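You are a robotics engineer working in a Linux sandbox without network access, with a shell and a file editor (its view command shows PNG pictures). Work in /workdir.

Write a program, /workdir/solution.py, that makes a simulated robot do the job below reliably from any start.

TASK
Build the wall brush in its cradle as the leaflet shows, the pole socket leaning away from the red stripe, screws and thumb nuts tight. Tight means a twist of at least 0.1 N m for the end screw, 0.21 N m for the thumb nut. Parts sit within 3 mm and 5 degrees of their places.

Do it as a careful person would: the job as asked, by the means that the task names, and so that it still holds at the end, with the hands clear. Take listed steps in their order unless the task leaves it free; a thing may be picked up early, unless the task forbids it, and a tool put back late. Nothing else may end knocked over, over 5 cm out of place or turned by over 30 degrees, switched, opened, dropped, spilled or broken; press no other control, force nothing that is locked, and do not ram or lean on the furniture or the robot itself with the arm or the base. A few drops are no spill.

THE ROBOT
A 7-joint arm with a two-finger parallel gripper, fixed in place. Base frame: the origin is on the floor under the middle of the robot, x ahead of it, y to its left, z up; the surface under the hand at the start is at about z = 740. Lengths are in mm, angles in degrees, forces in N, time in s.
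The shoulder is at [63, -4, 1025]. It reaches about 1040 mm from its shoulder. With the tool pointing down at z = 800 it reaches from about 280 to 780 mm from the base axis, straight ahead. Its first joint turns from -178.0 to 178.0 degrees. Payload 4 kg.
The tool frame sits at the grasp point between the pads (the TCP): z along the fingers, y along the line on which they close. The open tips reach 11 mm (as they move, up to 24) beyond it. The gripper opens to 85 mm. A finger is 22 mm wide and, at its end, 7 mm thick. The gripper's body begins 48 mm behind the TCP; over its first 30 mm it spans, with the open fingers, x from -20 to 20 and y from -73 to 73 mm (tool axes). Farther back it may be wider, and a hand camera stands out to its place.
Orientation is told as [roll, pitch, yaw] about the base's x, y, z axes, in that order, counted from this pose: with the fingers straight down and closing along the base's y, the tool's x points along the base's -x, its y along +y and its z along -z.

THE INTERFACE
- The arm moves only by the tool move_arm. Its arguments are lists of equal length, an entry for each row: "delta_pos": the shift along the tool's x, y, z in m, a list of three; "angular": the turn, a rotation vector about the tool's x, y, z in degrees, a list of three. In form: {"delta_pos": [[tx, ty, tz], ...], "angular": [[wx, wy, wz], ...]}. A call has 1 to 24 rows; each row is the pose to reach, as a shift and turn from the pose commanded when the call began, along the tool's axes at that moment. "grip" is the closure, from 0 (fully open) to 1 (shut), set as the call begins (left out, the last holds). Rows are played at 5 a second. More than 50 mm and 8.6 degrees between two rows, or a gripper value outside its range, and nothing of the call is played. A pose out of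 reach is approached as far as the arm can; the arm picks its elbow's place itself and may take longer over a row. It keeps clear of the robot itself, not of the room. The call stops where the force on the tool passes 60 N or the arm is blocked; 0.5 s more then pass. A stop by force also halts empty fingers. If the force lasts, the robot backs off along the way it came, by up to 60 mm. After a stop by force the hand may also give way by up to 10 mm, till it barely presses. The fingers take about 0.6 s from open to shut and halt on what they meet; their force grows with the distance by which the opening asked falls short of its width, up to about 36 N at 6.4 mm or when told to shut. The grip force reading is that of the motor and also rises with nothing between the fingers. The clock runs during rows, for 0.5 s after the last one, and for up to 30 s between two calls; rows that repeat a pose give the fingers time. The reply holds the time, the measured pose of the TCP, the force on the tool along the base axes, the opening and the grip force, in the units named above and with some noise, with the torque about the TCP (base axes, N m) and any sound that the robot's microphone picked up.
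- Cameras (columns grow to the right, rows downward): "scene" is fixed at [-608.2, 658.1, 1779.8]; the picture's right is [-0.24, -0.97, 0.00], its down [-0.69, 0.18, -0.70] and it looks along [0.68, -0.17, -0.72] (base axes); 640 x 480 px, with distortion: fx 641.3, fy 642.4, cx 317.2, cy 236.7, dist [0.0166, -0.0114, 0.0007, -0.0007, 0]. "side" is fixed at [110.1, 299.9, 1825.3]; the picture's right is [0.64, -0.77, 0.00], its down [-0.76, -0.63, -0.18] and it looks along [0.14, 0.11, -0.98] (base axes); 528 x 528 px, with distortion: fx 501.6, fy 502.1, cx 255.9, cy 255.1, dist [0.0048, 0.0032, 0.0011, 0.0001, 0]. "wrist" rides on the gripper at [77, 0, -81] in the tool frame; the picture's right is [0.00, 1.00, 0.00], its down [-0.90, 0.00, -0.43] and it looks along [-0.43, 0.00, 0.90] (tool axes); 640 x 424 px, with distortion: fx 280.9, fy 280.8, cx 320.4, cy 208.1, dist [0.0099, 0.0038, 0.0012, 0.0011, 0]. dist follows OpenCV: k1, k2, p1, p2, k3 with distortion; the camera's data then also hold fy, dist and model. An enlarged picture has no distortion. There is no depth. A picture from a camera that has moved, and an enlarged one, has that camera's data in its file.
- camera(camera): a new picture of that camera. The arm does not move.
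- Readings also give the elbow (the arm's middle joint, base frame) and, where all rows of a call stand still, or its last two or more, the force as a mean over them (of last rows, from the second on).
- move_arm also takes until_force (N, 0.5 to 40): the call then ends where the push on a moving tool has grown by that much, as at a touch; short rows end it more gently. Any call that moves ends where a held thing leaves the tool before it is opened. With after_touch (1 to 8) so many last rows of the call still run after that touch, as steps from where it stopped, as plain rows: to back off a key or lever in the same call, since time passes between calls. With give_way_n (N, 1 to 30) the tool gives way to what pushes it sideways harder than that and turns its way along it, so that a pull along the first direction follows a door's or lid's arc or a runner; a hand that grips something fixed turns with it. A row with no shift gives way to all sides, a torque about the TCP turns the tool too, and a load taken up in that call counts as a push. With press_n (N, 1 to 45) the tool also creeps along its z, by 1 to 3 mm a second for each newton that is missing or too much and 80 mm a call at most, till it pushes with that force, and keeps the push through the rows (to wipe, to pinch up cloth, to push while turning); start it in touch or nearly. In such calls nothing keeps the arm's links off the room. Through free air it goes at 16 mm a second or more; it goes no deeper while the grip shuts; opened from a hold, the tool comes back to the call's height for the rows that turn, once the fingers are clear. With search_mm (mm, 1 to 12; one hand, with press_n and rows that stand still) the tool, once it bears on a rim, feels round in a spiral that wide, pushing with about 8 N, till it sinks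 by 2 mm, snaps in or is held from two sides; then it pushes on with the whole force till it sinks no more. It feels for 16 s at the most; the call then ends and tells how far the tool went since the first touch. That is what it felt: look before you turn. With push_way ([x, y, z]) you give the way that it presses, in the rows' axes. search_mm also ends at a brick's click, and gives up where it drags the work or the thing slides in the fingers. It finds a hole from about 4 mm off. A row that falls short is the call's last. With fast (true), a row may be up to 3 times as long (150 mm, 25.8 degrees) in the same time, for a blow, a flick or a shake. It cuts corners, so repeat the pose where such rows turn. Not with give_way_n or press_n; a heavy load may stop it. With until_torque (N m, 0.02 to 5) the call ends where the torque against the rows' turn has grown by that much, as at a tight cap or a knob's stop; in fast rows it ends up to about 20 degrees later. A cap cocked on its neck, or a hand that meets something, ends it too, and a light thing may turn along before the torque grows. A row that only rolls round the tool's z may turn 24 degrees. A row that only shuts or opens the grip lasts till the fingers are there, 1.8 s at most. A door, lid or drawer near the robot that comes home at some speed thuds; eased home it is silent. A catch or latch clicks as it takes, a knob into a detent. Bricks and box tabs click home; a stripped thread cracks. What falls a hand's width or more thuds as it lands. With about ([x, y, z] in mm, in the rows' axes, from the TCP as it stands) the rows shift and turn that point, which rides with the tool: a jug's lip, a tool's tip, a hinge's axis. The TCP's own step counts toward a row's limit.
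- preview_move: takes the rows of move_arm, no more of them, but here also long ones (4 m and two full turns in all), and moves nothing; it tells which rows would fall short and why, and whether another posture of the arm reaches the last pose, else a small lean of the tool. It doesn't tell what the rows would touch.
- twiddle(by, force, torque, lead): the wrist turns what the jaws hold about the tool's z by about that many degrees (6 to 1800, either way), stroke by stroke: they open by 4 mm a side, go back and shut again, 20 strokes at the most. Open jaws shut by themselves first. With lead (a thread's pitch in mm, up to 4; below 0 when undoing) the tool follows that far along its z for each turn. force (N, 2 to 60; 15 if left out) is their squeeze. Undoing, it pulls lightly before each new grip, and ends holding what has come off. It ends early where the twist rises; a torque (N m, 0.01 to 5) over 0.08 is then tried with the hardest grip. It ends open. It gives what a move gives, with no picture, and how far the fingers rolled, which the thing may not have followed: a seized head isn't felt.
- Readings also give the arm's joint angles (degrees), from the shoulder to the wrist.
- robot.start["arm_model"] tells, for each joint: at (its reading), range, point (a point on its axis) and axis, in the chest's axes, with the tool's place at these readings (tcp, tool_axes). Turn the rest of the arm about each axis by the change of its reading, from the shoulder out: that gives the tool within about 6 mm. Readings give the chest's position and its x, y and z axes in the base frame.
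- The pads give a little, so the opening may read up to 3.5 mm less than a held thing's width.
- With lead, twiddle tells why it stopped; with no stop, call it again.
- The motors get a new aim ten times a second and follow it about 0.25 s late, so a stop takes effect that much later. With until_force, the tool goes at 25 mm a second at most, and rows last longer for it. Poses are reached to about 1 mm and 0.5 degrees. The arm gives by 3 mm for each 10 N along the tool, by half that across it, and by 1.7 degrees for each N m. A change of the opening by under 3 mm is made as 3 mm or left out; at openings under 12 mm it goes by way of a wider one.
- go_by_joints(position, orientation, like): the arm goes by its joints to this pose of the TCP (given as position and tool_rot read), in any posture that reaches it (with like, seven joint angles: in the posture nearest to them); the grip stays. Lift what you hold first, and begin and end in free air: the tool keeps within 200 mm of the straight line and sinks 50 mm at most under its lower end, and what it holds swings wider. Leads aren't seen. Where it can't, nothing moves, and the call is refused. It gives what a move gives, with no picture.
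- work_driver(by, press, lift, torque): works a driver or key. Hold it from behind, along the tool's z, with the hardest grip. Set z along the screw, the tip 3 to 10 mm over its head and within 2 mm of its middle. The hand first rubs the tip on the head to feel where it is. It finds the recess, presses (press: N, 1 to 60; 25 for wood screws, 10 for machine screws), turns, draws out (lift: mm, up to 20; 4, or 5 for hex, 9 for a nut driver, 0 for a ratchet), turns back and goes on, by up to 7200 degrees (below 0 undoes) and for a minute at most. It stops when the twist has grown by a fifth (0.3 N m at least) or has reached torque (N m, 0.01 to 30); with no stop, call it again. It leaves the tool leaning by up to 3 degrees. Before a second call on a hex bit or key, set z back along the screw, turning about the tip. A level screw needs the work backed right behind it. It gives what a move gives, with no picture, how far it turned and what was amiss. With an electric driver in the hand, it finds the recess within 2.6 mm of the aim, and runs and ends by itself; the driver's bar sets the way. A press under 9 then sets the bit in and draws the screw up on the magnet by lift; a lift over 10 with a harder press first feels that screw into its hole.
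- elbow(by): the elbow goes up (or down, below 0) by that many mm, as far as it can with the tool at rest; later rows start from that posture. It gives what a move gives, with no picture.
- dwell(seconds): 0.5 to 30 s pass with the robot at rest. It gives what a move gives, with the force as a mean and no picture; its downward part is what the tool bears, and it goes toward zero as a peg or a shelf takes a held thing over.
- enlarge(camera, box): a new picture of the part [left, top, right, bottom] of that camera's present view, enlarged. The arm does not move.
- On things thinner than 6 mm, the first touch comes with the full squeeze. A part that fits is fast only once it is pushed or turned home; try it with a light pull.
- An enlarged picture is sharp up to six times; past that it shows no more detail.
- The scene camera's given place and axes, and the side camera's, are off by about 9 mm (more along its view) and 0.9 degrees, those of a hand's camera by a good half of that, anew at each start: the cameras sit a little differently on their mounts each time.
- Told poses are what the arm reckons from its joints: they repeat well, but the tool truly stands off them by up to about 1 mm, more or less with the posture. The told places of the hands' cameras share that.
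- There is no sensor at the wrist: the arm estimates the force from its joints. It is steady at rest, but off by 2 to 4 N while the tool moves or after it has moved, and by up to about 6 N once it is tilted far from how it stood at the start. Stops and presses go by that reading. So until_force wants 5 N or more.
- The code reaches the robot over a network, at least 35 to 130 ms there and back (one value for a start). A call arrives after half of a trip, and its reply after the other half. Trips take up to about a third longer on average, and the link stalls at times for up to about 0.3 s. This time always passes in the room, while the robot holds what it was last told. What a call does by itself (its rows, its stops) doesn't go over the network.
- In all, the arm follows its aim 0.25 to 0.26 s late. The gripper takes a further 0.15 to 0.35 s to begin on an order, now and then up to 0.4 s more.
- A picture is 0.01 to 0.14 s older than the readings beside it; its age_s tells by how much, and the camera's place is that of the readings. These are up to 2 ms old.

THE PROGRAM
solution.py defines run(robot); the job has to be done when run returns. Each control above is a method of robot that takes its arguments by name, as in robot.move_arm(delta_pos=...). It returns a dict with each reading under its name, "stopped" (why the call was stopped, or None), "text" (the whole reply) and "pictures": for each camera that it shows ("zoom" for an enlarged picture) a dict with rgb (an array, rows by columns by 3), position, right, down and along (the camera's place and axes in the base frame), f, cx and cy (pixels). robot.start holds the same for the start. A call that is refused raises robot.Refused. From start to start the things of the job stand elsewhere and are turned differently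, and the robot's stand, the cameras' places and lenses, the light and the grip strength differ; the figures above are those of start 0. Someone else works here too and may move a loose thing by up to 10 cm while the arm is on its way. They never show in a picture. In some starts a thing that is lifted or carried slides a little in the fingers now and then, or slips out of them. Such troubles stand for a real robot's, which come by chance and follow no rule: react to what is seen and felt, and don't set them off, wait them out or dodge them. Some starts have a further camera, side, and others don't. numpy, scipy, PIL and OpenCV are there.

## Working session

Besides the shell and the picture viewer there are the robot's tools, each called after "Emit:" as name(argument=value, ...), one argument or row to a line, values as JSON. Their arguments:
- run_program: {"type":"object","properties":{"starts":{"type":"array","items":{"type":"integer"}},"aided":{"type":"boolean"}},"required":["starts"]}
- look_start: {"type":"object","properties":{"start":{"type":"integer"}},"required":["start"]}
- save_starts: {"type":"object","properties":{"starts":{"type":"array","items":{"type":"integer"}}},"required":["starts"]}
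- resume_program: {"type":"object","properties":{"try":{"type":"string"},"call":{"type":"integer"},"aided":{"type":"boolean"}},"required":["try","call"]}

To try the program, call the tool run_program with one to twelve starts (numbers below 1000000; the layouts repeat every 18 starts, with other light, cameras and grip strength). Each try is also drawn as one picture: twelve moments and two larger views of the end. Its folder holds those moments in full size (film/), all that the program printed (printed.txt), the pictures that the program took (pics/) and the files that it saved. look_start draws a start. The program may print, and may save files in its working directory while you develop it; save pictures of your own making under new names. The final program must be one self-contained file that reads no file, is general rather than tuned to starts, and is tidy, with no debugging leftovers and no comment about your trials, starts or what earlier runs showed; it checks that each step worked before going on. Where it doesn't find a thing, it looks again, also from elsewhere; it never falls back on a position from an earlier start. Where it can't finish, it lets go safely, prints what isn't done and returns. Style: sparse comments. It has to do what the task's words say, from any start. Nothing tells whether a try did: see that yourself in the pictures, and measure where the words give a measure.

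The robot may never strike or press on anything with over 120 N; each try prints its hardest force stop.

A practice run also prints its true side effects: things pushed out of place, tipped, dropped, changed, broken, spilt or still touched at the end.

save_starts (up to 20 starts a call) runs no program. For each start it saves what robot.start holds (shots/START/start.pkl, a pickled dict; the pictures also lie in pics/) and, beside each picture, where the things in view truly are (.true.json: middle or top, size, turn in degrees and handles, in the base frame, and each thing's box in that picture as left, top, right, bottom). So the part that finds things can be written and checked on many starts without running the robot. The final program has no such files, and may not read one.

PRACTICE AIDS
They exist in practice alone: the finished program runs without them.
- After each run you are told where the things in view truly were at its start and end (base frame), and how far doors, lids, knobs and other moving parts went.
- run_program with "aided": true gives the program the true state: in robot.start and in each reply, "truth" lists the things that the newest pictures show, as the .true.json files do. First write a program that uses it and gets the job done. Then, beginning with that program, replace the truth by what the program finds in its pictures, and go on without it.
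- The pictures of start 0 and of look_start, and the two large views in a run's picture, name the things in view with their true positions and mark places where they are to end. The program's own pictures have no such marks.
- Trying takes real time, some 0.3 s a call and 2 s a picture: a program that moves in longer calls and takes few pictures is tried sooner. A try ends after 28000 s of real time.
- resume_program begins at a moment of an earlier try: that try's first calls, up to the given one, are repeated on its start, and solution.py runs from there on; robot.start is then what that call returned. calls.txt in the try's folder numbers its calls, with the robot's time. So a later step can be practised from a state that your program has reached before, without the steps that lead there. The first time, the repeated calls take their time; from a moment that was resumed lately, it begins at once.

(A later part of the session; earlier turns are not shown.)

```bash
cd /workdir; cat dev/p1*.py dev/p2*.py dev/p3*.py
```

```text
"""Builds the wall brush in its cradle, guided by the wrist camera. Lengths in mm, angles in degrees."""
import collections
import contextlib
import functools
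import itertools

import cv2
import numpy as np
from scipy import ndimage
from scipy.spatial.transform import Rotation

UP = np.array([0.0, 0.0, 1.0])
TOOL_DOWN = np.diag([-1.0, 1.0, -1.0, 1.0])


class Trouble(Exception):
    """A step did not work out."""


# ---------------------------------------------------------------- geometry

def shift(x=0.0, y=0.0, z=0.0):
    T = np.eye(4)
    T[:3, 3] = x, y, z
    return T


def turn(x=0.0, y=0.0, z=0.0):
    """The turn given by a rotation vector."""
    T = np.eye(4)
    T[:3, :3] = cv2.Rodrigues(np.radians(np.array([x, y, z], float)))[0]
    return T


def twist(v):
    return shift(*v[:3]) @ turn(*v[3:6])


def untwist(T):
    return np.r_[T[:3, 3], Rotation.from_matrix(T[:3, :3]).as_rotvec(degrees=True)]


def inv(T):
    out = np.eye(4)
    out[:3, :3] = T[:3, :3].T
    out[:3, 3] = -T[:3, :3].T @ T[:3, 3]
    return out


def apply(T, points):
    return np.asarray(points, float) @ T[:3, :3].T + T[:3, 3]


def norm(v):
    return np.linalg.norm(v, axis=-1)


def unit(v):
    v = np.asarray(v, float)
    return v / np.maximum(norm(v), 1e-9)[..., None]


def wrap(angle, period=360.0):
    return (angle + period / 2) % period - period / 2


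def bearing(v):
    return np.degrees(np.arctan2(v[..., 1], v[..., 0]))


def heading(T):
    return float(bearing(T[:3, 0]))


def slope(T):
    return float(np.degrees(np.arccos(np.clip(T[2, 2], -1, 1))))


def gap(A, B):
    """Distance and angle between two poses."""
    v = untwist(inv(A) @ B)
    return norm(v[:3]), norm(v[3:])


def tool_pose(position, yaw, lean=(0.0, 0.0)):
    """Fingers down at this yaw, then swung so that they point along the level vector lean by its length."""
    return shift(*position) @ turn(lean[1], -lean[0], 0) @ turn(z=yaw) @ TOOL_DOWN


def yaw_and_lean(T):
    z = T[:3, 2]
    lean = unit(z[:2]) * np.degrees(np.arccos(np.clip(-z[2], -1, 1)))
    return heading(turn(-lean[1], lean[0], 0) @ T @ TOOL_DOWN), lean


def polar(radius, angle):
    return radius * np.array([np.cos(np.radians(angle)), np.sin(np.radians(angle))])


def box(x, y, z):
    """A box as (pose, half sizes); each argument is a (low, high) pair or a half size."""
    ends = np.array([(-a, a) if np.isscalar(a) else sorted(a) for a in (x, y, z)], float)
    return shift(*ends.mean(1)), (ends[:, 1] - ends[:, 0]) / 2


def bar(a, b, half_x, half_y):
    """A box from a to b, both given as (y, z)."""
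    (y, z), (dy, dz) = np.add(a, b) / 2, np.subtract(b, a)
    return (shift(0, y, z) @ turn(x=-np.degrees(np.arctan2(dy, dz))),
            np.array([half_x, half_y, np.hypot(dy, dz) / 2]))


def placed(T, boxes):
    return [(T @ pose, half) for pose, half in boxes]


def corners(boxes, grow=0.0):
    signs = np.array(list(itertools.product((-1, 1), repeat=3)))
    return [apply(pose, signs * (half + grow)) for pose, half in boxes]


def hull(points):
    return cv2.convexHull(points[:, :2].astype(np.float32))[:, 0]


def skin(boxes, spacing):
    """Points that cover the faces of the boxes."""
    out = []
    for pose, half in boxes:
        axes = [np.linspace(-h, h, int(np.ceil(2 * h / spacing)) + 1) for h in half]
        grid = np.stack(np.meshgrid(*axes), -1).reshape(-1, 3)
        out.append(apply(pose, grid[(np.abs(grid) >= half - 1e-6).any(1)]))
    return np.concatenate(out)


def distance(points, boxes):
    """Signed distance from each point to the nearest box."""
    best = np.full(points.shape[:-1], 1e3, np.float32)
    points = points.astype(np.float32)
    for pose, half in boxes:
        back = inv(pose).astype(np.float32)
        d = np.abs(points @ back[:3, :3].T + back[:3, 3]) - half.astype(np.float32)
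        outside = np.maximum(d, 0)
        deepest = np.maximum(np.maximum(d[..., 0], d[..., 1]), d[..., 2])
        best = np.minimum(best, np.sqrt(np.einsum('...i,...i', outside, outside)) + np.minimum(deepest, 0))
    return best


def inset(outline, points):
    """How far the points lie inside a convex outline."""
    sides = unit(np.roll(outline, -1, 0) - outline)
    inward = sides[:, ::-1] * [-1, 1]
    return (points[..., :2] @ inward.T - (outline * inward).sum(1)).min(-1)


def hidden(eye, points, boxes, margin=0.0):
    """Which points lie behind a box as seen from the eye."""
    out = np.zeros(len(points), bool)
    for pose, half in boxes:
        back = inv(pose)
        start = apply(back, eye)
        ray = apply(back, points) - start
        ray[np.abs(ray) < 1e-9] = 1e-9
        a, b = (-half - margin - start) / ray, (half + margin - start) / ray
        enter, leave = np.minimum(a, b).max(1), np.maximum(a, b).min(1)
        out |= (enter < leave) & (enter > 0) & (enter < 1)
    return out


# ---------------------------------------------------------------- the hand

def fingertip(opening):
    """How far the tips reach beyond the TCP."""
    return float(np.sqrt(57.5 ** 2 - (opening / 2 - 5.7) ** 2) - 33.3)


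def finger_boxes(opening):
    tip, out = fingertip(opening), []
    knuckle = np.array([62, -63 - 24 * opening / 85])
    for side in (1, -1):
        y, mirror = side * opening / 2, np.array([side, 1])
        out += [box(11, (y, y + side * 7.5), (tip - 16, tip)),
                box(11, (y, y + side * 13), (tip - 38, tip - 16)),
                box(14, (y, y + side * 27), (tip - 56, tip - 38)),
                bar((y + side * 24, tip - 46), knuckle * mirror, 14, 9),
                bar((y + side * 8, tip - 44), (side * 13, -77), 20, 7)]
    return out


PALM = [box(20, 45, (-100, -52)), box(36, 40, (-142, -72))]
HAND_BODY = PALM + [box(44, 44, (-355, -142)), box((35, 90), 48, (-172, -132)), box((-60, -35), 24, (-150, -95)),
                    box((62, 108), 17, (-116, -72)), box((35, 75), 10, (-135, -95))]
BODY_POINTS = skin(HAND_BODY, 23)


@functools.lru_cache(None)
def finger_points(opening):
    fingers = finger_boxes(opening)
    return np.r_[skin(fingers[::5], 5.6), skin(fingers, 14)]


# ---------------------------------------------------------------- the arm

class Arm:
    """Reads the robot, tells what it can reach and plays paths."""

    def __init__(self, robot):
        self.robot = robot
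        self.read(robot.start)
        model = robot.start['arm_model']
        points = np.array(model['point']) + robot.start['chest position']
        self.shoulder = np.r_[points[0, :2], points[1, 2]]
        self.upper, self.fore = norm(points[3] - points[1]), norm(points[5] - points[3])
        self.hand = norm(np.array(model['tcp']) - model['point'][5])
        self.asked, self.load, self.bumped = self.opening, None, False

    def read(self, reply):
        self.reply = reply
        if reply.get('position') is not None:
            self.pose = shift(*reply['position'])
            self.pose[:3, :3] = Rotation.from_euler('xyz', reply['tool_rot'], degrees=True).as_matrix()
            self.pose = self.pose @ TOOL_DOWN
            self.opening = reply['gripper_width']
            self.force = np.array(reply['contact_force'])
            self.joints = np.array(reply['joint angles'])
            self.elbow = np.array(reply['elbow'])
        return reply

    def call(self, control, **arguments):
        try:
            reply = self.read(getattr(self.robot, control)(**arguments))
        except self.robot.Refused as refusal:
            raise Trouble(f'{control} was refused: {refusal}')
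        if self.load is not None and self.opening < self.load - 3.5:
            self.load = None
            raise Trouble('it slipped from the fingers')
        return reply

    def posture(self, poses):
        """Joint angles and elbow places for these poses, with the elbow at its highest."""
        poses = np.asarray(poses).reshape(-1, 4, 4)
        z, y = poses[:, :3, 2], poses[:, :3, 1]
        d = poses[:, :3, 3] - self.hand * z - self.shoulder
        a, b, length = self.upper, self.fore, norm(d)
        bend = np.arccos(np.clip((length ** 2 - a * a - b * b) / (2 * a * b), -1, 1))
        pitch = np.arccos(d[:, 2] / length) - np.arctan2(b * np.sin(bend), a + b * np.cos(bend))
        out = unit(d * [1, 1, 0])
        across = np.cross(UP, out)
        elbow = self.shoulder + a * (out * np.sin(pitch)[:, None] + UP * np.cos(pitch)[:, None])
        fore = out * np.sin(pitch + bend)[:, None] + UP * np.cos(pitch + bend)[:, None]
        hinge = unit(np.cross(fore, z))

        def between(u, v, axis):
            return np.arctan2((np.cross(u, v) * axis).sum(1), (u * v).sum(1))

        angles = [np.radians(bearing(d)), pitch, 0 * pitch, bend, between(across, hinge, -fore),
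                  between(fore, z, hinge), between(hinge, -y, -z)]
        return np.degrees(np.stack(angles, 1)), elbow

    def slack(self, poses):
        """Degrees that each pose leaves to the nearest joint limit or singularity."""
        q = self.posture(poses)[0]
        return np.min([q[:, 3] - 12, 2 * (144 - q[:, 3]), 160 - np.abs(q[:, 4]), 113 - q[:, 5],
                       q[:, 5] - 3 - np.minimum(np.abs(q[:, 4]) / 4, 13), 166 - np.abs(q[:, 6])], 0)

    def within_reach(self, pose):
        """The pose, drawn in or pushed out as far as the arm's length asks."""
        d = pose[:3, 3] - self.hand * pose[:3, 2] - self.shoulder
        spans = [self.upper ** 2 + self.fore ** 2 + 2 * self.upper * self.fore * np.cos(np.radians(bend))
                 for bend in (143, 12.5)]
        near, far = np.sqrt(np.maximum(np.array(spans) - d[2] ** 2, 1))
        radius = norm(d[:2])
        return shift(*(unit(d[:2]) * (np.clip(radius, near, far) - radius))) @ pose

    def raise_elbow(self):
        drop = self.posture(self.pose)[1][0, 2] - self.elbow[2]
        if drop > 6:
            self.call('elbow', by=float(drop + 5))

    def play(self, poses, rest=1, **options):
        """One row for each pose; returns why the arm stopped, or None."""
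        poses = list(poses) + [poses[-1]] * rest
        while poses:
            count = min(len(poses), 24)
            rows = np.array([untwist(inv(self.pose) @ pose) for pose in poses[:count]])
            far = np.flatnonzero(norm(rows[:, 3:]) > 100)
            count = far[0] if len(far) else count
            reply = self.call('move_arm', delta_pos=(rows[:count, :3] / 1000).tolist(),
                              angular=rows[:count, 3:].tolist(), **options)
            if reply['stopped']:
                return reply['stopped']
            if poses[count:] and np.greater(gap(self.pose, poses[count - 1]), (12, 2)).any():
                return 'a row fell short'
            poses = poses[count:]
        return None

    def line(self, goal, step=25.0, spin=6.0, **options):
        v = untwist(inv(self.pose) @ goal)
        count = int(np.ceil(max(norm(v[:3]) / step, norm(v[3:]) / spin, 1)))
        return self.play([self.pose @ twist(v * (i + 1) / count) for i in range(count)], **options)

    def settle(self, goal, within=0.5, point=(0, 0, 0)):
        """Brings this point of the tool to its place; very short moves are not followed, so each starts from above."""
        if max(gap(self.pose, goal)) > 7:
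            self.line(shift(z=4) @ goal, step=15)
        aim = goal
        for count in range(10):
            if self.play([shift(z=4) @ aim, aim]):
                raise Trouble('the hand met something')
            off, askew = apply(goal, point) - apply(self.pose, point), untwist(inv(self.pose) @ goal)[3:]
            if norm(off[:2]) < within * max(count / 4, 1) and norm(askew) < 0.7:
                return
            aim = shift(*0.7 * off) @ self.pose @ shift(*point) @ turn(*0.6 * askew) @ shift(*np.negative(point))

    def grip(self, opening):
        self.asked, self.load = opening, None
        self.play([self.pose], rest=4, grip=float(np.clip(1 - opening / 85, 0, 1)))

    def roll(self, by, step, **options):
        """Turns the hand about its z in rows of this step."""
        angles = np.linspace(0, by, int(np.ceil(abs(by) / step)) + 1)[1:]
        self.call('move_arm', delta_pos=[[0, 0, 0] for _ in angles],
                  angular=[[0, 0, float(angle)] for angle in angles], **options)

    def sweep(self, start, goal, laps=0):
        """Poses from start to goal, a row apart, turning the long way round if laps is not 0."""
        (yaw0, lean0), (yaw1, lean1) = yaw_and_lean(start), yaw_and_lean(goal)
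        spin, way = wrap(yaw1 - yaw0) + 360 * laps, goal[:3, 3] - start[:3, 3]
        count = int(np.ceil(max(norm(way) / 28, np.hypot(spin, norm(lean1 - lean0)) / 6, 1)))
        return [self.within_reach(tool_pose(start[:3, 3] + t * way, yaw0 + t * spin, lean0 + t * (lean1 - lean0)))
                for t in np.arange(1, count) / count] + [goal]

    def link(self, start, goal):
        """A sweep that the joints can follow, or None."""
        for laps in (0, 1, -1):
            path = self.sweep(start, goal, laps)
            q = self.posture([start] + path)[0]
            if self.slack(path).min() > min(-1, self.slack(start)[0] - 1) and np.abs(np.diff(q, axis=0)).max() < 40:
                return path
        return None

    def clearance(self, poses, points, boxes):
        """For each pose, the least distance of the points (tool frame) and the forearm from the boxes."""
        poses = np.asarray(poses).reshape(-1, 4, 4)
        wrist, elbow = poses[:, :3, 3] - self.hand * poses[:, :3, 2], self.posture(poses)[1]
        forearm = wrist[:, None] + np.linspace(0, 1, 7)[:, None] * (elbow - wrist)[:, None]
        cloud = points @ poses[:, :3, :3].transpose(0, 2, 1) + poses[:, None, :3, 3]
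        low, high = cloud.min((0, 1)), cloud.max((0, 1))
        near = [(pose, half) for pose, half in boxes
                if (np.abs(pose[:3, 3] - (low + high) / 2) - np.abs(pose[:3, :3]) @ half < (high - low) / 2 + 45).all()]
        return np.minimum(np.minimum(distance(cloud, near).min(1), distance(forearm, boxes).min(1) - 55), 45)

    def route(self, goal, points, boxes):
        """A free path to the goal: up, over and down, as low as it can be."""
        start = self.pose
        ends = self.clearance([start, goal], points, boxes)

        def free(path, margin):
            steps = np.array([start] + path)
            run = np.cumsum(norm(np.diff(steps[:, :3, 3], axis=0))
                            + 100 * norm(np.diff(steps[:, :3, :2], axis=0).reshape(-1, 6)))
            need = np.minimum(np.minimum(ends[0] - 2 + 0.2 * run, ends[1] - 2 + 0.2 * (run[-1] - run)), margin)
            return (self.clearance(path, points, boxes) >= need).all()

        def raised(pose, height):
            return self.within_reach(shift(z=max(height - pose[2, 3], 0)) @ pose)

        def candidates():
            yield 22, [goal]
            base = max(start[2, 3], goal[2, 3])
            for margin, extra in itertools.product((22, 10), (0, 30, 60, 100, 150, 210, 280)):
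                yield margin, [raised(start, base + extra), raised(goal, base + extra), goal]
            random = np.random.default_rng(0)
            for margin in np.linspace(22, 4, 300):
                height = base + random.uniform(0, 280)
                middle = (start[:3, 3] + goal[:3, 3]) / 2 + random.normal(0, 110, 3)
                via = tool_pose([*middle[:2], height], random.uniform(0, 360), random.normal(0, 14, 2))
                yield margin, [raised(start, random.uniform(start[2, 3], height)), self.within_reach(via),
                               raised(goal, random.uniform(goal[2, 3], height)), goal]

        for margin, stops in candidates():
            path = []
            for stop in stops:
                last = path[-1] if path else start
                leg = [] if path and max(gap(last, stop)) < 0.01 else self.link(last, stop)
                if leg is None:
                    break
                path += leg
            else:
                if free(path, margin):
                    return path
        raise Trouble('no free way was found')

    def travel(self, goal, points, boxes):
        for _ in range(4):
            path = self.route(goal, points, boxes)
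            while path:
                stopped = self.play(path[:14], rest=0 if path[14:] else 1)
                if stopped and 'force' in stopped:
                    self.bumped = True
                    raise Trouble('the hand met something on its way')
                self.raise_elbow()
                if stopped or gap(self.pose, path[:14][-1])[0] > 12:
                    break
                path = path[14:]
            if max(gap(self.pose, goal)) < 3:
                return
            self.mend_posture()
        raise Trouble('the arm did not get to its goal')

    def mend_posture(self):
        """Brings the joints back to the elbow-up posture that all plans assume."""
        wanted = self.posture(self.pose)[0][0]
        wanted[6] = np.clip(wanted[6], -172, 172)
        if np.abs(wanted - self.joints).max() > 45:
            angles = Rotation.from_matrix((self.pose @ TOOL_DOWN)[:3, :3]).as_euler('xyz', degrees=True)
            self.call('go_by_joints', position=self.pose[:3, 3].tolist(), orientation=angles.tolist(),
                      like=wanted.tolist())


# ---------------------------------------------------------------- pictures

def camera_pose(picture):
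    T = shift(*picture['position'])
    u, _, v = np.linalg.svd(np.array([picture['right'], picture['down'], picture['along']]).T)
    T[:3, :3] = u @ v
    return T


class Eye:
    """The wrist camera: its told mount, the error of that mount, and how it renders the table's colour."""

    def __init__(self, arm):
        self.arm = arm
        self.whole = arm.robot.start['pictures']['wrist']
        self.told_mount = inv(arm.pose) @ camera_pose(self.whole)
        self.error = np.eye(4)
        self.balance = np.ones(3, np.float32)

    @property
    def mount(self):
        return self.told_mount @ self.error

    def pixels(self, points, tool):
        """Where points fall in the whole picture, and how deep they lie."""
        p = apply(inv(tool @ self.mount), points)
        depth = np.maximum(p[:, 2:], 1)
        return p[:, :2] / depth * self.whole['f'] + [self.whole['cx'], self.whole['cy']], depth[:, 0]

    def balance_on(self, views):
        """Scales the colours so that the table, the commonest brown, reads (130, 100, 70)."""
        rgb = np.concatenate([view.rgb[view.unveiled()][::7] for view in views])
        r, g, b = rgb.T
        brown = (r > 1.08 * g) & (r < 1.7 * g) & (r > 1.42 * b) & (g < 2 * b) & (g > 30)
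        if brown.sum() < 500:
            raise Trouble('the table was not seen')
        self.balance = (np.array([130, 100, 70]) / np.median(rgb[brown], 0)).astype(np.float32)

    def look(self, points=None):
        """A picture, enlarged on these points."""
        size = np.array(self.whole['rgb'].shape[1::-1], float)
        middle, half = size / 2, size / 2
        if points is not None:
            seen = np.clip(self.pixels(points, self.arm.pose)[0], 0, size)
            low, high = seen.min(0), seen.max(0)
            half = size / 2 * np.clip(((high - low) / size).max(), 1 / 6, 1)
            middle = np.clip((low + high) / 2, half, size - half)
        edges = [int(round(v)) for v in np.r_[middle - half, middle + half]]
        reply = self.arm.call('enlarge', camera='wrist', box=edges)
        return View(self, reply['pictures']['zoom'], self.arm.pose, self.arm.opening)


class View:
    def __init__(self, eye, picture, tool, opening):
        self.eye, self.tool, self.opening = eye, tool, opening
        self.rgb = picture['rgb'].astype(np.float32)
        self.f, self.centre = picture['f'], np.array([picture['cx'], picture['cy']])

    @property
    def camera(self):
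        return self.tool @ self.eye.mount

    def colours(self):
        return self.rgb * self.eye.balance

    def open(self):
        return self.unveiled().astype(np.float32)

    def project(self, points):
        p = apply(inv(self.camera), points)
        return p[..., :2] / np.maximum(p[..., 2:], 1) * self.f + self.centre

    def cast(self, pixels, height):
        """The points at this height that the pixels show."""
        camera = self.camera
        rays = np.c_[(np.asarray(pixels, float) - self.centre) / self.f, np.ones(len(pixels))] @ camera[:3, :3].T
        return camera[:3, 3] + rays * ((height - camera[2, 3]) / np.minimum(rays[:, 2], -0.02))[:, None]

    def inside(self, pixels, border=0.0):
        return ((pixels >= border) & (pixels <= np.array(self.rgb.shape[1::-1]) - 1 - border)).all(-1)

    def hand(self):
        return placed(self.tool, finger_boxes(self.opening) + PALM)

    def unveiled(self):
        """The pixels that the hand does not cover."""
        mask = np.ones(self.rgb.shape[:2], np.uint8)
        for solid in corners(self.hand(), 2):
            if (apply(inv(self.camera), solid)[:, 2] > 1).any():
                cv2.fillConvexPoly(mask, hull(np.clip(self.project(solid), -2e4, 2e4)).astype(np.int32), 0)
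        return mask > 0


def sample(image, pixels):
    maps = pixels.reshape(-1, pixels.shape[-2], 2).astype(np.float32)
    out = cv2.remap(image, maps[..., 0], maps[..., 1], cv2.INTER_LINEAR, borderMode=cv2.BORDER_REPLICATE)
    return out.reshape(pixels.shape[:-1] + image.shape[2:])
```

```bash
cd /workdir; cat dev/p4*.py dev/p5*.py
```

```text
# ---------------------------------------------------------------- the parts

def tinted(rgb, tint):
    """Which colours are of this tint; the table counts as (130, 100, 70)."""
    r, g, b = np.moveaxis(rgb + 1.0, -1, 0)
    grey = (b > 0.69 * r) & (b < 1.15 * r)
    brown = (b > 0.38 * r) & (b < 0.66 * r) & (r < 1.7 * g)
    return {'red': lambda: (r > 2.1 * g) & (r > 45),
            'blue': lambda: (b > 1.25 * r) & (b > 35),
            'yellow': lambda: (b < 0.53 * g) & (g > 55) & (r < 1.8 * g),
            'white': lambda: grey & (g > 118),
            'dark': lambda: grey & (g < 115),
            'wood': lambda: brown & (g > 122),
            'table': lambda: brown & (g < 135),
            'steel': lambda: np.clip(((g + b) / (r + 7) - 1.25) / 0.35, 0, 1)}[tint]()


def rectangle(length, width, x=0.0, y=0.0):
    return np.array([[1, 1], [-1, 1], [-1, -1], [1, -1]]) * [length / 2, width / 2] + [x, y]


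def circle(diameter, x=0.0, y=0.0):
    return polar(diameter / 2, np.arange(0, 360, 15)).T + [x, y]


def lathe(*profile):
    """The corners of a round body, given by pairs of z and diameter."""
    return np.array([[*point, z] for z, diameter in profile for point in circle(diameter)])


def edge_points(polygon, z, side):
    """Points along the polygon, each followed by the direction that leads off the face."""
    rows = []
    for a, b in zip(polygon, np.roll(polygon, -1, 0)):
        length, along = norm(b - a), unit(b - a)
        steps = [length / 2] if length < 8 else np.linspace(2.5, length - 2.5, int(min(length / 1.8, 45)))
        rows += [[*(a + along * step), z, side * along[1], -side * along[0], 0] for step in steps]
    return np.array(rows)


class Shape:
    """A kind of part: the boxes that it fills, and its tinted top face or else the solids that make its outline."""

    def __init__(self, name, tint, top, outline, holes=(), boxes=None, period=180, veils=(), solids=()):
        self.name, self.kind, self.rest, self.fallen = name, self, np.eye(4), []
        self.tint, self.top, self.patches, self.holes, self.period = tint, top, [outline], list(holes), period
        low, high = outline.min(0), outline.max(0)
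        self.boxes = boxes or [box((low[0], high[0]), (low[1], high[1]), (0, top))]
        self.veils, self.solids = list(veils), solids
        self.radius = norm(outline).max()
        self.edges = np.concatenate([edge_points(outline, top, 1)] + [edge_points(hole, top, -1) for hole in holes])


class Fallen(Shape):
    """A part tipped over about x. Pinched across x at its spot, it is set down in the state that comes next."""

    def __init__(self, kind, rest, solids, spot, width, following=None, veils=()):
        cloud = apply(rest, np.concatenate(solids))
        low, high = cloud.min(0), cloud.max(0)
        rest = shift(*-(low + high)[:2] / 2, -low[2]) @ rest
        solids = [apply(rest, solid) for solid in solids]
        super().__init__(f'fallen {kind.name}', kind.tint, 0.65 * (high - low)[2], hull(np.concatenate(solids)), (),
                         placed(rest, kind.boxes), 360, placed(rest, veils), solids)
        self.kind, self.rest, self.patches = kind, rest, [hull(solid) for solid in solids]
        self.spot, self.width, self.following = apply(rest, spot), width, following or kind
        self.righted = self.following.rest @ inv(rest)
        kind.fallen.append(self)


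SCREW_HOLES, STUDS, WINDOWS = (-136, 136), (-54, 54), (-96, -48, 0, 48, 96)
LEDGE = 40.0
TUBE = shift(z=6) @ turn(x=-25)
TUBE_BOX = placed(TUBE, [box(15, 15, (0, 92))])
STUD_BOXES = [box((x - 4, x + 4), 4, (15, 35)) for x in STUDS]
POST_BOXES = [box((x * 125, x * 159), 34, (0, 49)) for x in (-1, 1)]
BLOCK_BOXES = [box(23, 18, (38, 48)), box(20, 15, (26, 38)), box(18, 13, (0, 26))]
HANDLE_BOX = [box(16, 14, (84, 190))]
BLADE = np.array([[x * half, y, z] for z, half in ((0, 0.9), (6, 3), (9, 3)) for x in (-1, 1) for y in (-0.45, 0.45)])
SCREW_AXIS = shift(-13, 0, 2.3) @ turn(y=82)  # the lying screw's tip, with z toward its head

CRADLE = Shape('cradle', 'red', 8.4, rectangle(170, 18, y=-34), period=360, veils=POST_BOXES,
               boxes=[box(165, 45, (0, 8))] + POST_BOXES)
FRAME = Shape('frame', 'blue', 12, rectangle(300, 50),
              [rectangle(41, 31, x) for x in WINDOWS] + [circle(6, x) for x in SCREW_HOLES])
BACK = Shape('back', 'blue', 15, rectangle(300, 50), [circle(6.8, x) for x in SCREW_HOLES], veils=STUD_BOXES,
             boxes=[box(150, 25, (0, 15))] + STUD_BOXES)
WHITE = Shape('white block', 'white', 48, rectangle(45.7, 35.7), boxes=BLOCK_BOXES)
BLACK = Shape('black block', 'dark', 48, rectangle(44.6, 34.7), boxes=BLOCK_BOXES)
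YELLOW = Shape('yellow block', 'yellow', 48, rectangle(45.7, 35.7), boxes=BLOCK_BOXES)
SOCKET = Shape('socket', 'white', 7, rectangle(140, 44), [circle(9.6, x) for x in STUDS], period=360,
               veils=TUBE_BOX + [box(19, 21, (6, 24))], boxes=[box(70, 22, (0, 7))] + TUBE_BOX)
SOCKET_SOLIDS = corners(SOCKET.boxes[:1]) + [apply(TUBE, lathe((8, d), (z, d))) for z, d in ((17, 36), (92, 30))]
NUT = Shape('thumb nut', 'dark', 17, circle(27.6), [circle(9)], period=0)
SCREW = Shape('screw', 'steel', 4.5,
              np.array([[8, 2.3], [-13, 2.3], [-13, -2.3], [8, -2.3], [8, -4.6], [12.5, -4.6], [12.5, 4.6], [8, 4.6]]),
              period=360, boxes=placed(SCREW_AXIS, [box(3, 3, (0, 21)), box(5.5, 5.5, (21, 26))]),
              solids=[apply(SCREW_AXIS, lathe((0, 3.6), (2, 5.9), (21, 5.9))),
                      apply(SCREW_AXIS, lathe((21, 10.8), (24.3, 10.8), (26, 8.6)))])
HEAD = Shape('screw head', 'steel', 0, circle(11), period=0, boxes=[box(5.5, 5.5, (-9, 0))], solids=[lathe((0, 8.6))])
UPRIGHT = Shape('upright screw', 'steel', 26, circle(10), period=0, solids=[lathe((26, 8.6))])
HEAD.kind, UPRIGHT.kind, UPRIGHT.rest, SCREW.fallen = SCREW, SCREW, inv(SCREW_AXIS), [UPRIGHT]
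HOLE = Shape('screw hole', 'blue', 0, circle(11), period=0, solids=[lathe((0, 6.8))])
DRIVER = Shape('screwdriver', 'red', 180, circle(28), period=0, boxes=HANDLE_BOX + [box(3, 3, (0, 84))],
               solids=[lathe((85, 16), (90.4, 24.8), (108.6, 22)),
                       lathe((108.6, 22), (134, 30.4), (175, 30.4), (190, 12))])
BIT = Shape('bit', 'steel', 0, circle(12), veils=[box(4, 4, (28, 90))],
            solids=[BLADE, BLADE[:, [1, 0, 2]], lathe((9, 6), (40, 6))])
TOOL_BLOCK = Shape('tool block', 'wood', 70, rectangle(105, 70), veils=placed(shift(z=6), HANDLE_BOX))
SCREW_BLOCK = Shape('screw block', 'wood', 18, rectangle(80, 36))
REST = Shape('frame rest', 'dark', 12,
             np.array([[85, 9], [-85, 9], [-85, 30], [-95, 30], [-95, -30], [-85, -30], [-85, -9],
                       [85, -9], [85, -30], [95, -30], [95, 30], [85, 30]], float),
             boxes=[box(85, 9, (0, 12)), box((85, 95), 30, (0, 12)), box((-95, -85), 30, (0, 12))])
LEAFLET = Shape('leaflet', 'white', 8, rectangle(420, 14, y=9), period=360,
                boxes=placed(turn(x=-30), [box(218, (-2, 10), (0, 310))]) + [box(218, (0, 195), (0, 6))])


def add_fallen_shapes():
    for block in (WHITE, BLACK, YELLOW):
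        solids, cap, bristles = corners(BLOCK_BOXES, -0.25), (0, 0, 41), BLOCK_BOXES[2:]
        on_side = Fallen(block, turn(x=81), solids, cap, 46, veils=bristles)
        Fallen(block, turn(x=81) @ turn(z=90), solids, cap, 36, veils=bristles)
        Fallen(block, turn(x=180), solids, (0, 0, 35), 46, on_side, bristles)
    solids = [lathe((5, 27.8), (17, 27.8)), lathe((0, 17.5), (5, 17.5))]
    on_rim = Fallen(NUT, turn(x=90), solids, (0, 0, 14), 28)
    collar_up = Fallen(NUT, turn(x=180), solids, (0, 0, 3.5), 28, on_rim)
    collar_up.solids, collar_up.period = (), 0
    collar_up.edges = np.r_[edge_points(circle(27.6), 12, 1), edge_points(circle(17.5), 17, 1)]
    for tilt in (-70, 116):
        Fallen(SOCKET, turn(x=tilt), SOCKET_SOLIDS, apply(TUBE, (0, 0, 45)), 30)
    Fallen(DRIVER, turn(x=88), DRIVER.solids, (0, 0, 142), 30)


add_fallen_shapes()


# ---------------------------------------------------------------- finding and fitting

class Plan:
    """A top-down grid over a patch of the table, onto which pictures are laid."""

    def __init__(self, middle, half, cell):
        self.middle, self.cell = middle, cell
        self.xs, self.ys = [np.arange(-h, h + cell / 2, cell) for h in half]

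    def points(self, height):
        x, y = np.meshgrid(self.xs, self.ys)
        return apply(self.middle, np.stack([x, y, np.full_like(x, height)], -1))

    def paint(self, views, height, feature):
        """The mean of a feature over the views, steep looks counting most; 0 where nothing was seen."""
        points = self.points(height)
        total, weight = np.zeros((2,) + points.shape[:2], np.float32)
        for view in views:
            pixels, rays = view.project(points), view.camera[:3, 3] - points
            w = view.inside(pixels) * sample(view.open, pixels)
            w = w * np.clip(rays[..., 2] / norm(rays), 0, 1) ** 6
            total += w * sample(feature(view).astype(np.float32), pixels)
            weight += w
        return total / (weight + 0.01)

    def stencil(self, polygons, holes, yaw, radius):
        size = int((radius + 12) / self.cell)
        image = np.zeros((2 * size + 1,) * 2, np.uint8)
        for value, group in ((255, polygons), (0, holes)):
            for polygon in group:
                corners = polygon @ turn(z=yaw)[:2, :2].T / self.cell + size
                cv2.fillPoly(image, [np.round(corners * 16).astype(np.int32)], value, cv2.LINE_4, 4)
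        return image > 0

    def peaks(self, scores, yaws, apart, count):
        """The best places as (score, pose), at least this far apart."""
        best, which = np.max(scores, 0), np.argmax(scores, 0)
        out = []
        for _ in range(count):
            row, col = np.unravel_index(best.argmax(), best.shape)
            pose = self.middle @ shift(self.xs[col], self.ys[row]) @ turn(z=yaws[which[row, col]])
            out.append((float(best[row, col]), pose))
            best[np.hypot(*np.meshgrid(self.xs - self.xs[col], self.ys - self.ys[row])) < apart] = -9
        return out

    def match(self, shape, views, count=1, allowed=True, yaws=None, raised=0.0):
        """Places where the shape's top face, and not its surroundings, shows its tint."""
        image = self.paint(views, shape.top + raised, lambda view: tinted(view.colours, shape.tint))
        if yaws is None:
            yaws = np.arange(0, shape.period or 1, min(np.degrees(1.5 * self.cell / shape.radius), 12))
        scores = []
        for yaw in yaws:
            face = self.stencil(shape.patches, shape.holes, yaw, shape.radius)
            ring = ~face & (ndimage.distance_transform_edt(~face) * self.cell < 7)
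            kernel = (face / face.sum() - (2 if shape is SCREW else 1) * ring / ring.sum()).astype(np.float32)
            scores.append(cv2.filter2D(image, -1, kernel, borderType=cv2.BORDER_REPLICATE) * allowed)
        return [(score, shift(z=raised) @ pose) for score, pose in self.peaks(scores, yaws, 24, count)]


def profiles(view, pixels, normals, reach):
    """Colours on short lines across the edges, with the steps along these lines."""
    span = int(np.ceil(reach)) + 5
    steps = np.arange(-span, span + 1.0)
    line, along = pixels[:, None] + steps[:, None] * normals[:, None], normals[:, None, ::-1] * [1, -1]
    return steps, np.mean([sample(view.colours, line + k * along) for k in (-2, -1, 0, 1, 2)], 0)


def ridges(colours):
    """How fast the colour changes, where that peaks, and the peak's offset from the step."""
    change = norm(ndimage.gaussian_filter1d(colours, 0.9, axis=1, order=1, mode='nearest'))
    before, after = np.roll(change, 1, 1), np.roll(change, -1, 1)
    peak = (change >= before) & (change > after)
    peak[:, :4] = peak[:, -4:] = False
    return change, peak, np.clip(0.5 * (after - before) / np.maximum(2 * change - before - after, 1e-6), -0.5, 0.5)


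def scale_at(view, point):
    """Pixels to the millimetre."""
    return view.f / max(apply(inv(view.camera), point)[2], 30)


def rim(view, shape, pose):
    """Points on the rim of the top face (in the part's own frame), with their normals in the picture."""
    places, outward = apply(pose, shape.edges[:, :3]), shape.edges[:, 3:] @ pose[:3, :3].T
    pixels = view.project(places)
    normals = unit(view.project(places + 0.3 * np.cross(pose[:3, 2], outward)) - pixels)[:, ::-1] * [1, -1]
    return shape.edges[:, :3], normals * np.sign(((view.project(places + 0.3 * outward) - pixels) * normals).sum(1))[:, None]


def silhouette(view, shape, pose):
    """Points on the solids (in the part's own frame) that make their outline, with their normals in the picture."""
    outlines, points, normals = [], [], []
    for solid in shape.solids:
        pixels = view.project(apply(pose, solid)).astype(np.float32)
        order = cv2.convexHull(pixels, returnPoints=False)[:, 0]
        outlines.append(pixels[order])
        ring, sides = solid[np.r_[order, order[0]]], np.roll(outlines[-1], -1, 0) - outlines[-1]
        run = np.r_[0, np.cumsum(norm(sides))]
        steps = np.arange(0.1, run[-1], max(0.03 * shape.radius * scale_at(view, pose[:3, 3]), 1.5))
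        points.append(np.stack([np.interp(steps, run, column) for column in ring.T], 1))
        normals.append(unit(sides[np.searchsorted(run, steps) - 1])[:, ::-1] * [1, -1])
    points, normals = np.concatenate(points), np.concatenate(normals)
    pixels = view.project(apply(pose, points))
    outer = np.max([inset(outline, pixels) for outline in outlines], 0) < 0.5
    return points[outer], normals[outer]


def contour(view, shape, pose, veils=()):
    """Those points of the part's rim or outline that are in sight, with their normals in the picture."""
    points, normals = (silhouette if shape.solids else rim)(view, shape, pose)
    places, eye = apply(pose, points), view.camera[:3, 3]
    seen = view.inside(view.project(places), 6) & ~hidden(eye, places, veils, 0.5)
    seen &= ~hidden(eye, places, view.hand() + placed(pose, shape.veils), 0.4 if shape.solids else 1.2)
    return points[seen], normals[seen]


def trace(view, shape, pose, reach, veils):
    """Finds the contour near where the pose puts it: (points, their pixels, their normals, number sought)."""
    points, normals = contour(view, shape, pose, veils)
    if len(points) < 4:
        return points[:0], normals[:0], normals[:0], 0
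    places = apply(pose, points)
    pixels = view.project(places)
    steps, colours = profiles(view, pixels, normals, max(reach * scale_at(view, places.mean(0)), 2))
    change, peak, offset = ridges(colours)
    within, beyond = np.roll(colours, 3, 1), np.roll(colours, -3, 1)
    contrast = norm(within - beyond) / (norm(within) + 15)
    shade = 0.8 if shape.tint in ('white', 'wood') else 1
    good = peak & tinted(within / shade, shape.tint) & (contrast > 0.1)
    good &= ~tinted(beyond / shade, shape.tint) | ((norm(beyond) < 0.88 * norm(within)) & (not shape.solids))
    good &= ~tinted(beyond, 'blue') | (shape is not CRADLE)
    good &= change > 0.3 * (change * good).max(1, keepdims=True)
    found, first = good.any(1), good.argmax(1)
    pixels = pixels + (steps[first] + offset[np.arange(len(first)), first])[:, None] * normals
    return points[found], pixels[found], normals[found], len(points)


def misses(view, pose, traced):
    points, pixels, normal, _ = traced
    return ((view.project(apply(pose, points)) - pixels) * normal).sum(1)


def solve(residuals, x, spread, cut, trust):
    """Robust least squares; x is drawn toward 0 by its spread, and residuals beyond cut do not count."""
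    for _ in range(4):
        r = residuals(x)
        J = np.array([(residuals(x + 0.01 * e) - r) / 0.01 for e in np.eye(len(x))]).T
        w = trust * np.clip(1 - (r / cut) ** 2, 0, 1) ** 2
        x = x - np.linalg.solve(J.T @ (J * w[:, None]) + np.diag(spread ** -2.0), J.T @ (w * r) + x / spread ** 2)
    return x


STANDING = (30, 30, 0.05, 0.02, 0.02, 20)
LEANING = (30, 30, 8, 15, 5, 20)
TIPPED = (30, 30, 0.3, 1.5, 0.5, 20)


def fit(shape, pose, views, spread=STANDING, reaches=(5, 2.5, 1, 0.6), veils=(), held=False):
    """Refines a pose (in the tool's frame if held); returns it with the share of the rim that bears it out."""
    x, spread = np.zeros(6), np.r_[spread[:5], spread[5] if shape.period else 0.02]
    bases = [view.tool @ pose if held else pose for view in views]
    scales = np.array([scale_at(view, apply(base, [0, 0, shape.top])) for view, base in zip(views, bases)])
    share = 0.0
    for reach in reaches:
        traces = [trace(view, shape, base @ twist(x), reach, veils) for view, base in zip(views, bases)]
        counts = np.array([len(traced[0]) for traced in traces])
        if counts.sum() < 8:
            return pose, 0.0

        def residuals(v):
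            return np.concatenate([misses(view, base @ twist(v), traced) / scale
                                   for view, base, traced, scale in zip(views, bases, traces, scales)])

        x = solve(residuals, x, spread, np.repeat(np.maximum(1.3 * reach, 2 / scales), counts),
                  np.repeat(8 / (counts + 10) / (0.12 ** 2 + (0.3 / scales) ** 2), counts))
        close = np.abs(residuals(x)) < np.repeat(np.maximum(0.4, 0.9 / scales), counts)
        share = close.sum() / max(sum(traced[3] for traced in traces), 25)
    return pose @ twist(x), float(share)


def edge_field(view, blur):
    """How the colour changes at each pixel, as the xx, xy and yy of its structure tensor."""
    logs = cv2.GaussianBlur(np.log(view.colours + 20), None, blur)
    logs = (logs + 2 * (logs - logs.mean(2, keepdims=True))) * blur
    dy, dx = np.gradient(logs, axis=(0, 1))
    return np.stack([(dx * dx).mean(2), (dx * dy).mean(2), (dy * dy).mean(2)], -1)


def snug(shape, pose, view, spread, veils=()):
    """Moves a pose within its spread till the part's outline lies on edges; returns it with a mark from 0 to 1."""
    random, spread = np.random.default_rng(0), np.array(spread, float)
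    scale, best, mark = scale_at(view, pose[:3, 3]), np.zeros(6), 0.0
    size = norm(spread * np.r_[1, 1, 1, [np.radians(shape.radius)] * 3])
    for shrink in (1, 0.3, 0.1, 0.04):
        points, normals = contour(view, shape, pose @ twist(best), veils)
        if len(points) < 12:
            return pose, 0.0
        field = edge_field(view, max(0.05 * shrink * size * scale, 0.15 * scale, 1))
        tries = best + shrink * spread * np.r_[np.zeros((1, 6)), random.normal(0, 0.7, (3000, 6))]
        moved = points @ Rotation.from_rotvec(tries[:, 3:], degrees=True).as_matrix().transpose(0, 2, 1)
        xx, xy, yy = np.moveaxis(sample(field, view.project(apply(pose, moved + tries[:, None, :3]))), -1, 0)
        across = xx * normals[:, 0] ** 2 + 2 * xy * normals.prod(1) + yy * normals[:, 1] ** 2
        edge = np.sqrt(np.abs(across)) - np.sqrt(np.abs(xx + yy - across))
        marks = (edge / (np.abs(edge) + 0.03)).mean(1)
        winner = np.argmax(marks - 0.01 * ((tries / (spread + 1e-6)) ** 2).sum(1))
        best, mark = tries[winner], marks[winner]
    return pose @ twist(best), float(mark)


def fit_stripe(eye, views, cradle, x):
    """From the guess x, finds the camera's mounting error and the cradle's pose; returns them with a mark."""
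    spread = np.array([6, 6, 6, 1, 1, 1, 30, 30, 0.1, 0.02, 0.02, 10])
    for reach in (14, 8, 4, 2, 1):
        eye.error = twist(x)
        traces = [trace(view, CRADLE, cradle @ twist(x[6:]), reach, ()) for view in views]
        counts = [len(traced[0]) for traced in traces]
        scales = [scale_at(view, cradle[:3, 3]) for view in views]
        ends = np.concatenate([np.abs(traced[0][:, 0]) > 84 for traced in traces])

        def residuals(v):
            eye.error = twist(v)
            return np.concatenate([misses(view, cradle @ twist(v[6:]), traced) / scale
                                   for view, traced, scale in zip(views, traces, scales)])

        trust = np.repeat([30 / (count + 20) for count in counts], counts) * (1 + 3 * ends)
        x = solve(residuals, x, spread, 1.5 * reach, trust)
    close = np.abs(residuals(x)) < 0.7
    return (twist(x), cradle @ twist(x[6:])), close.mean() if close[ends].sum() > 8 else 0.0
```

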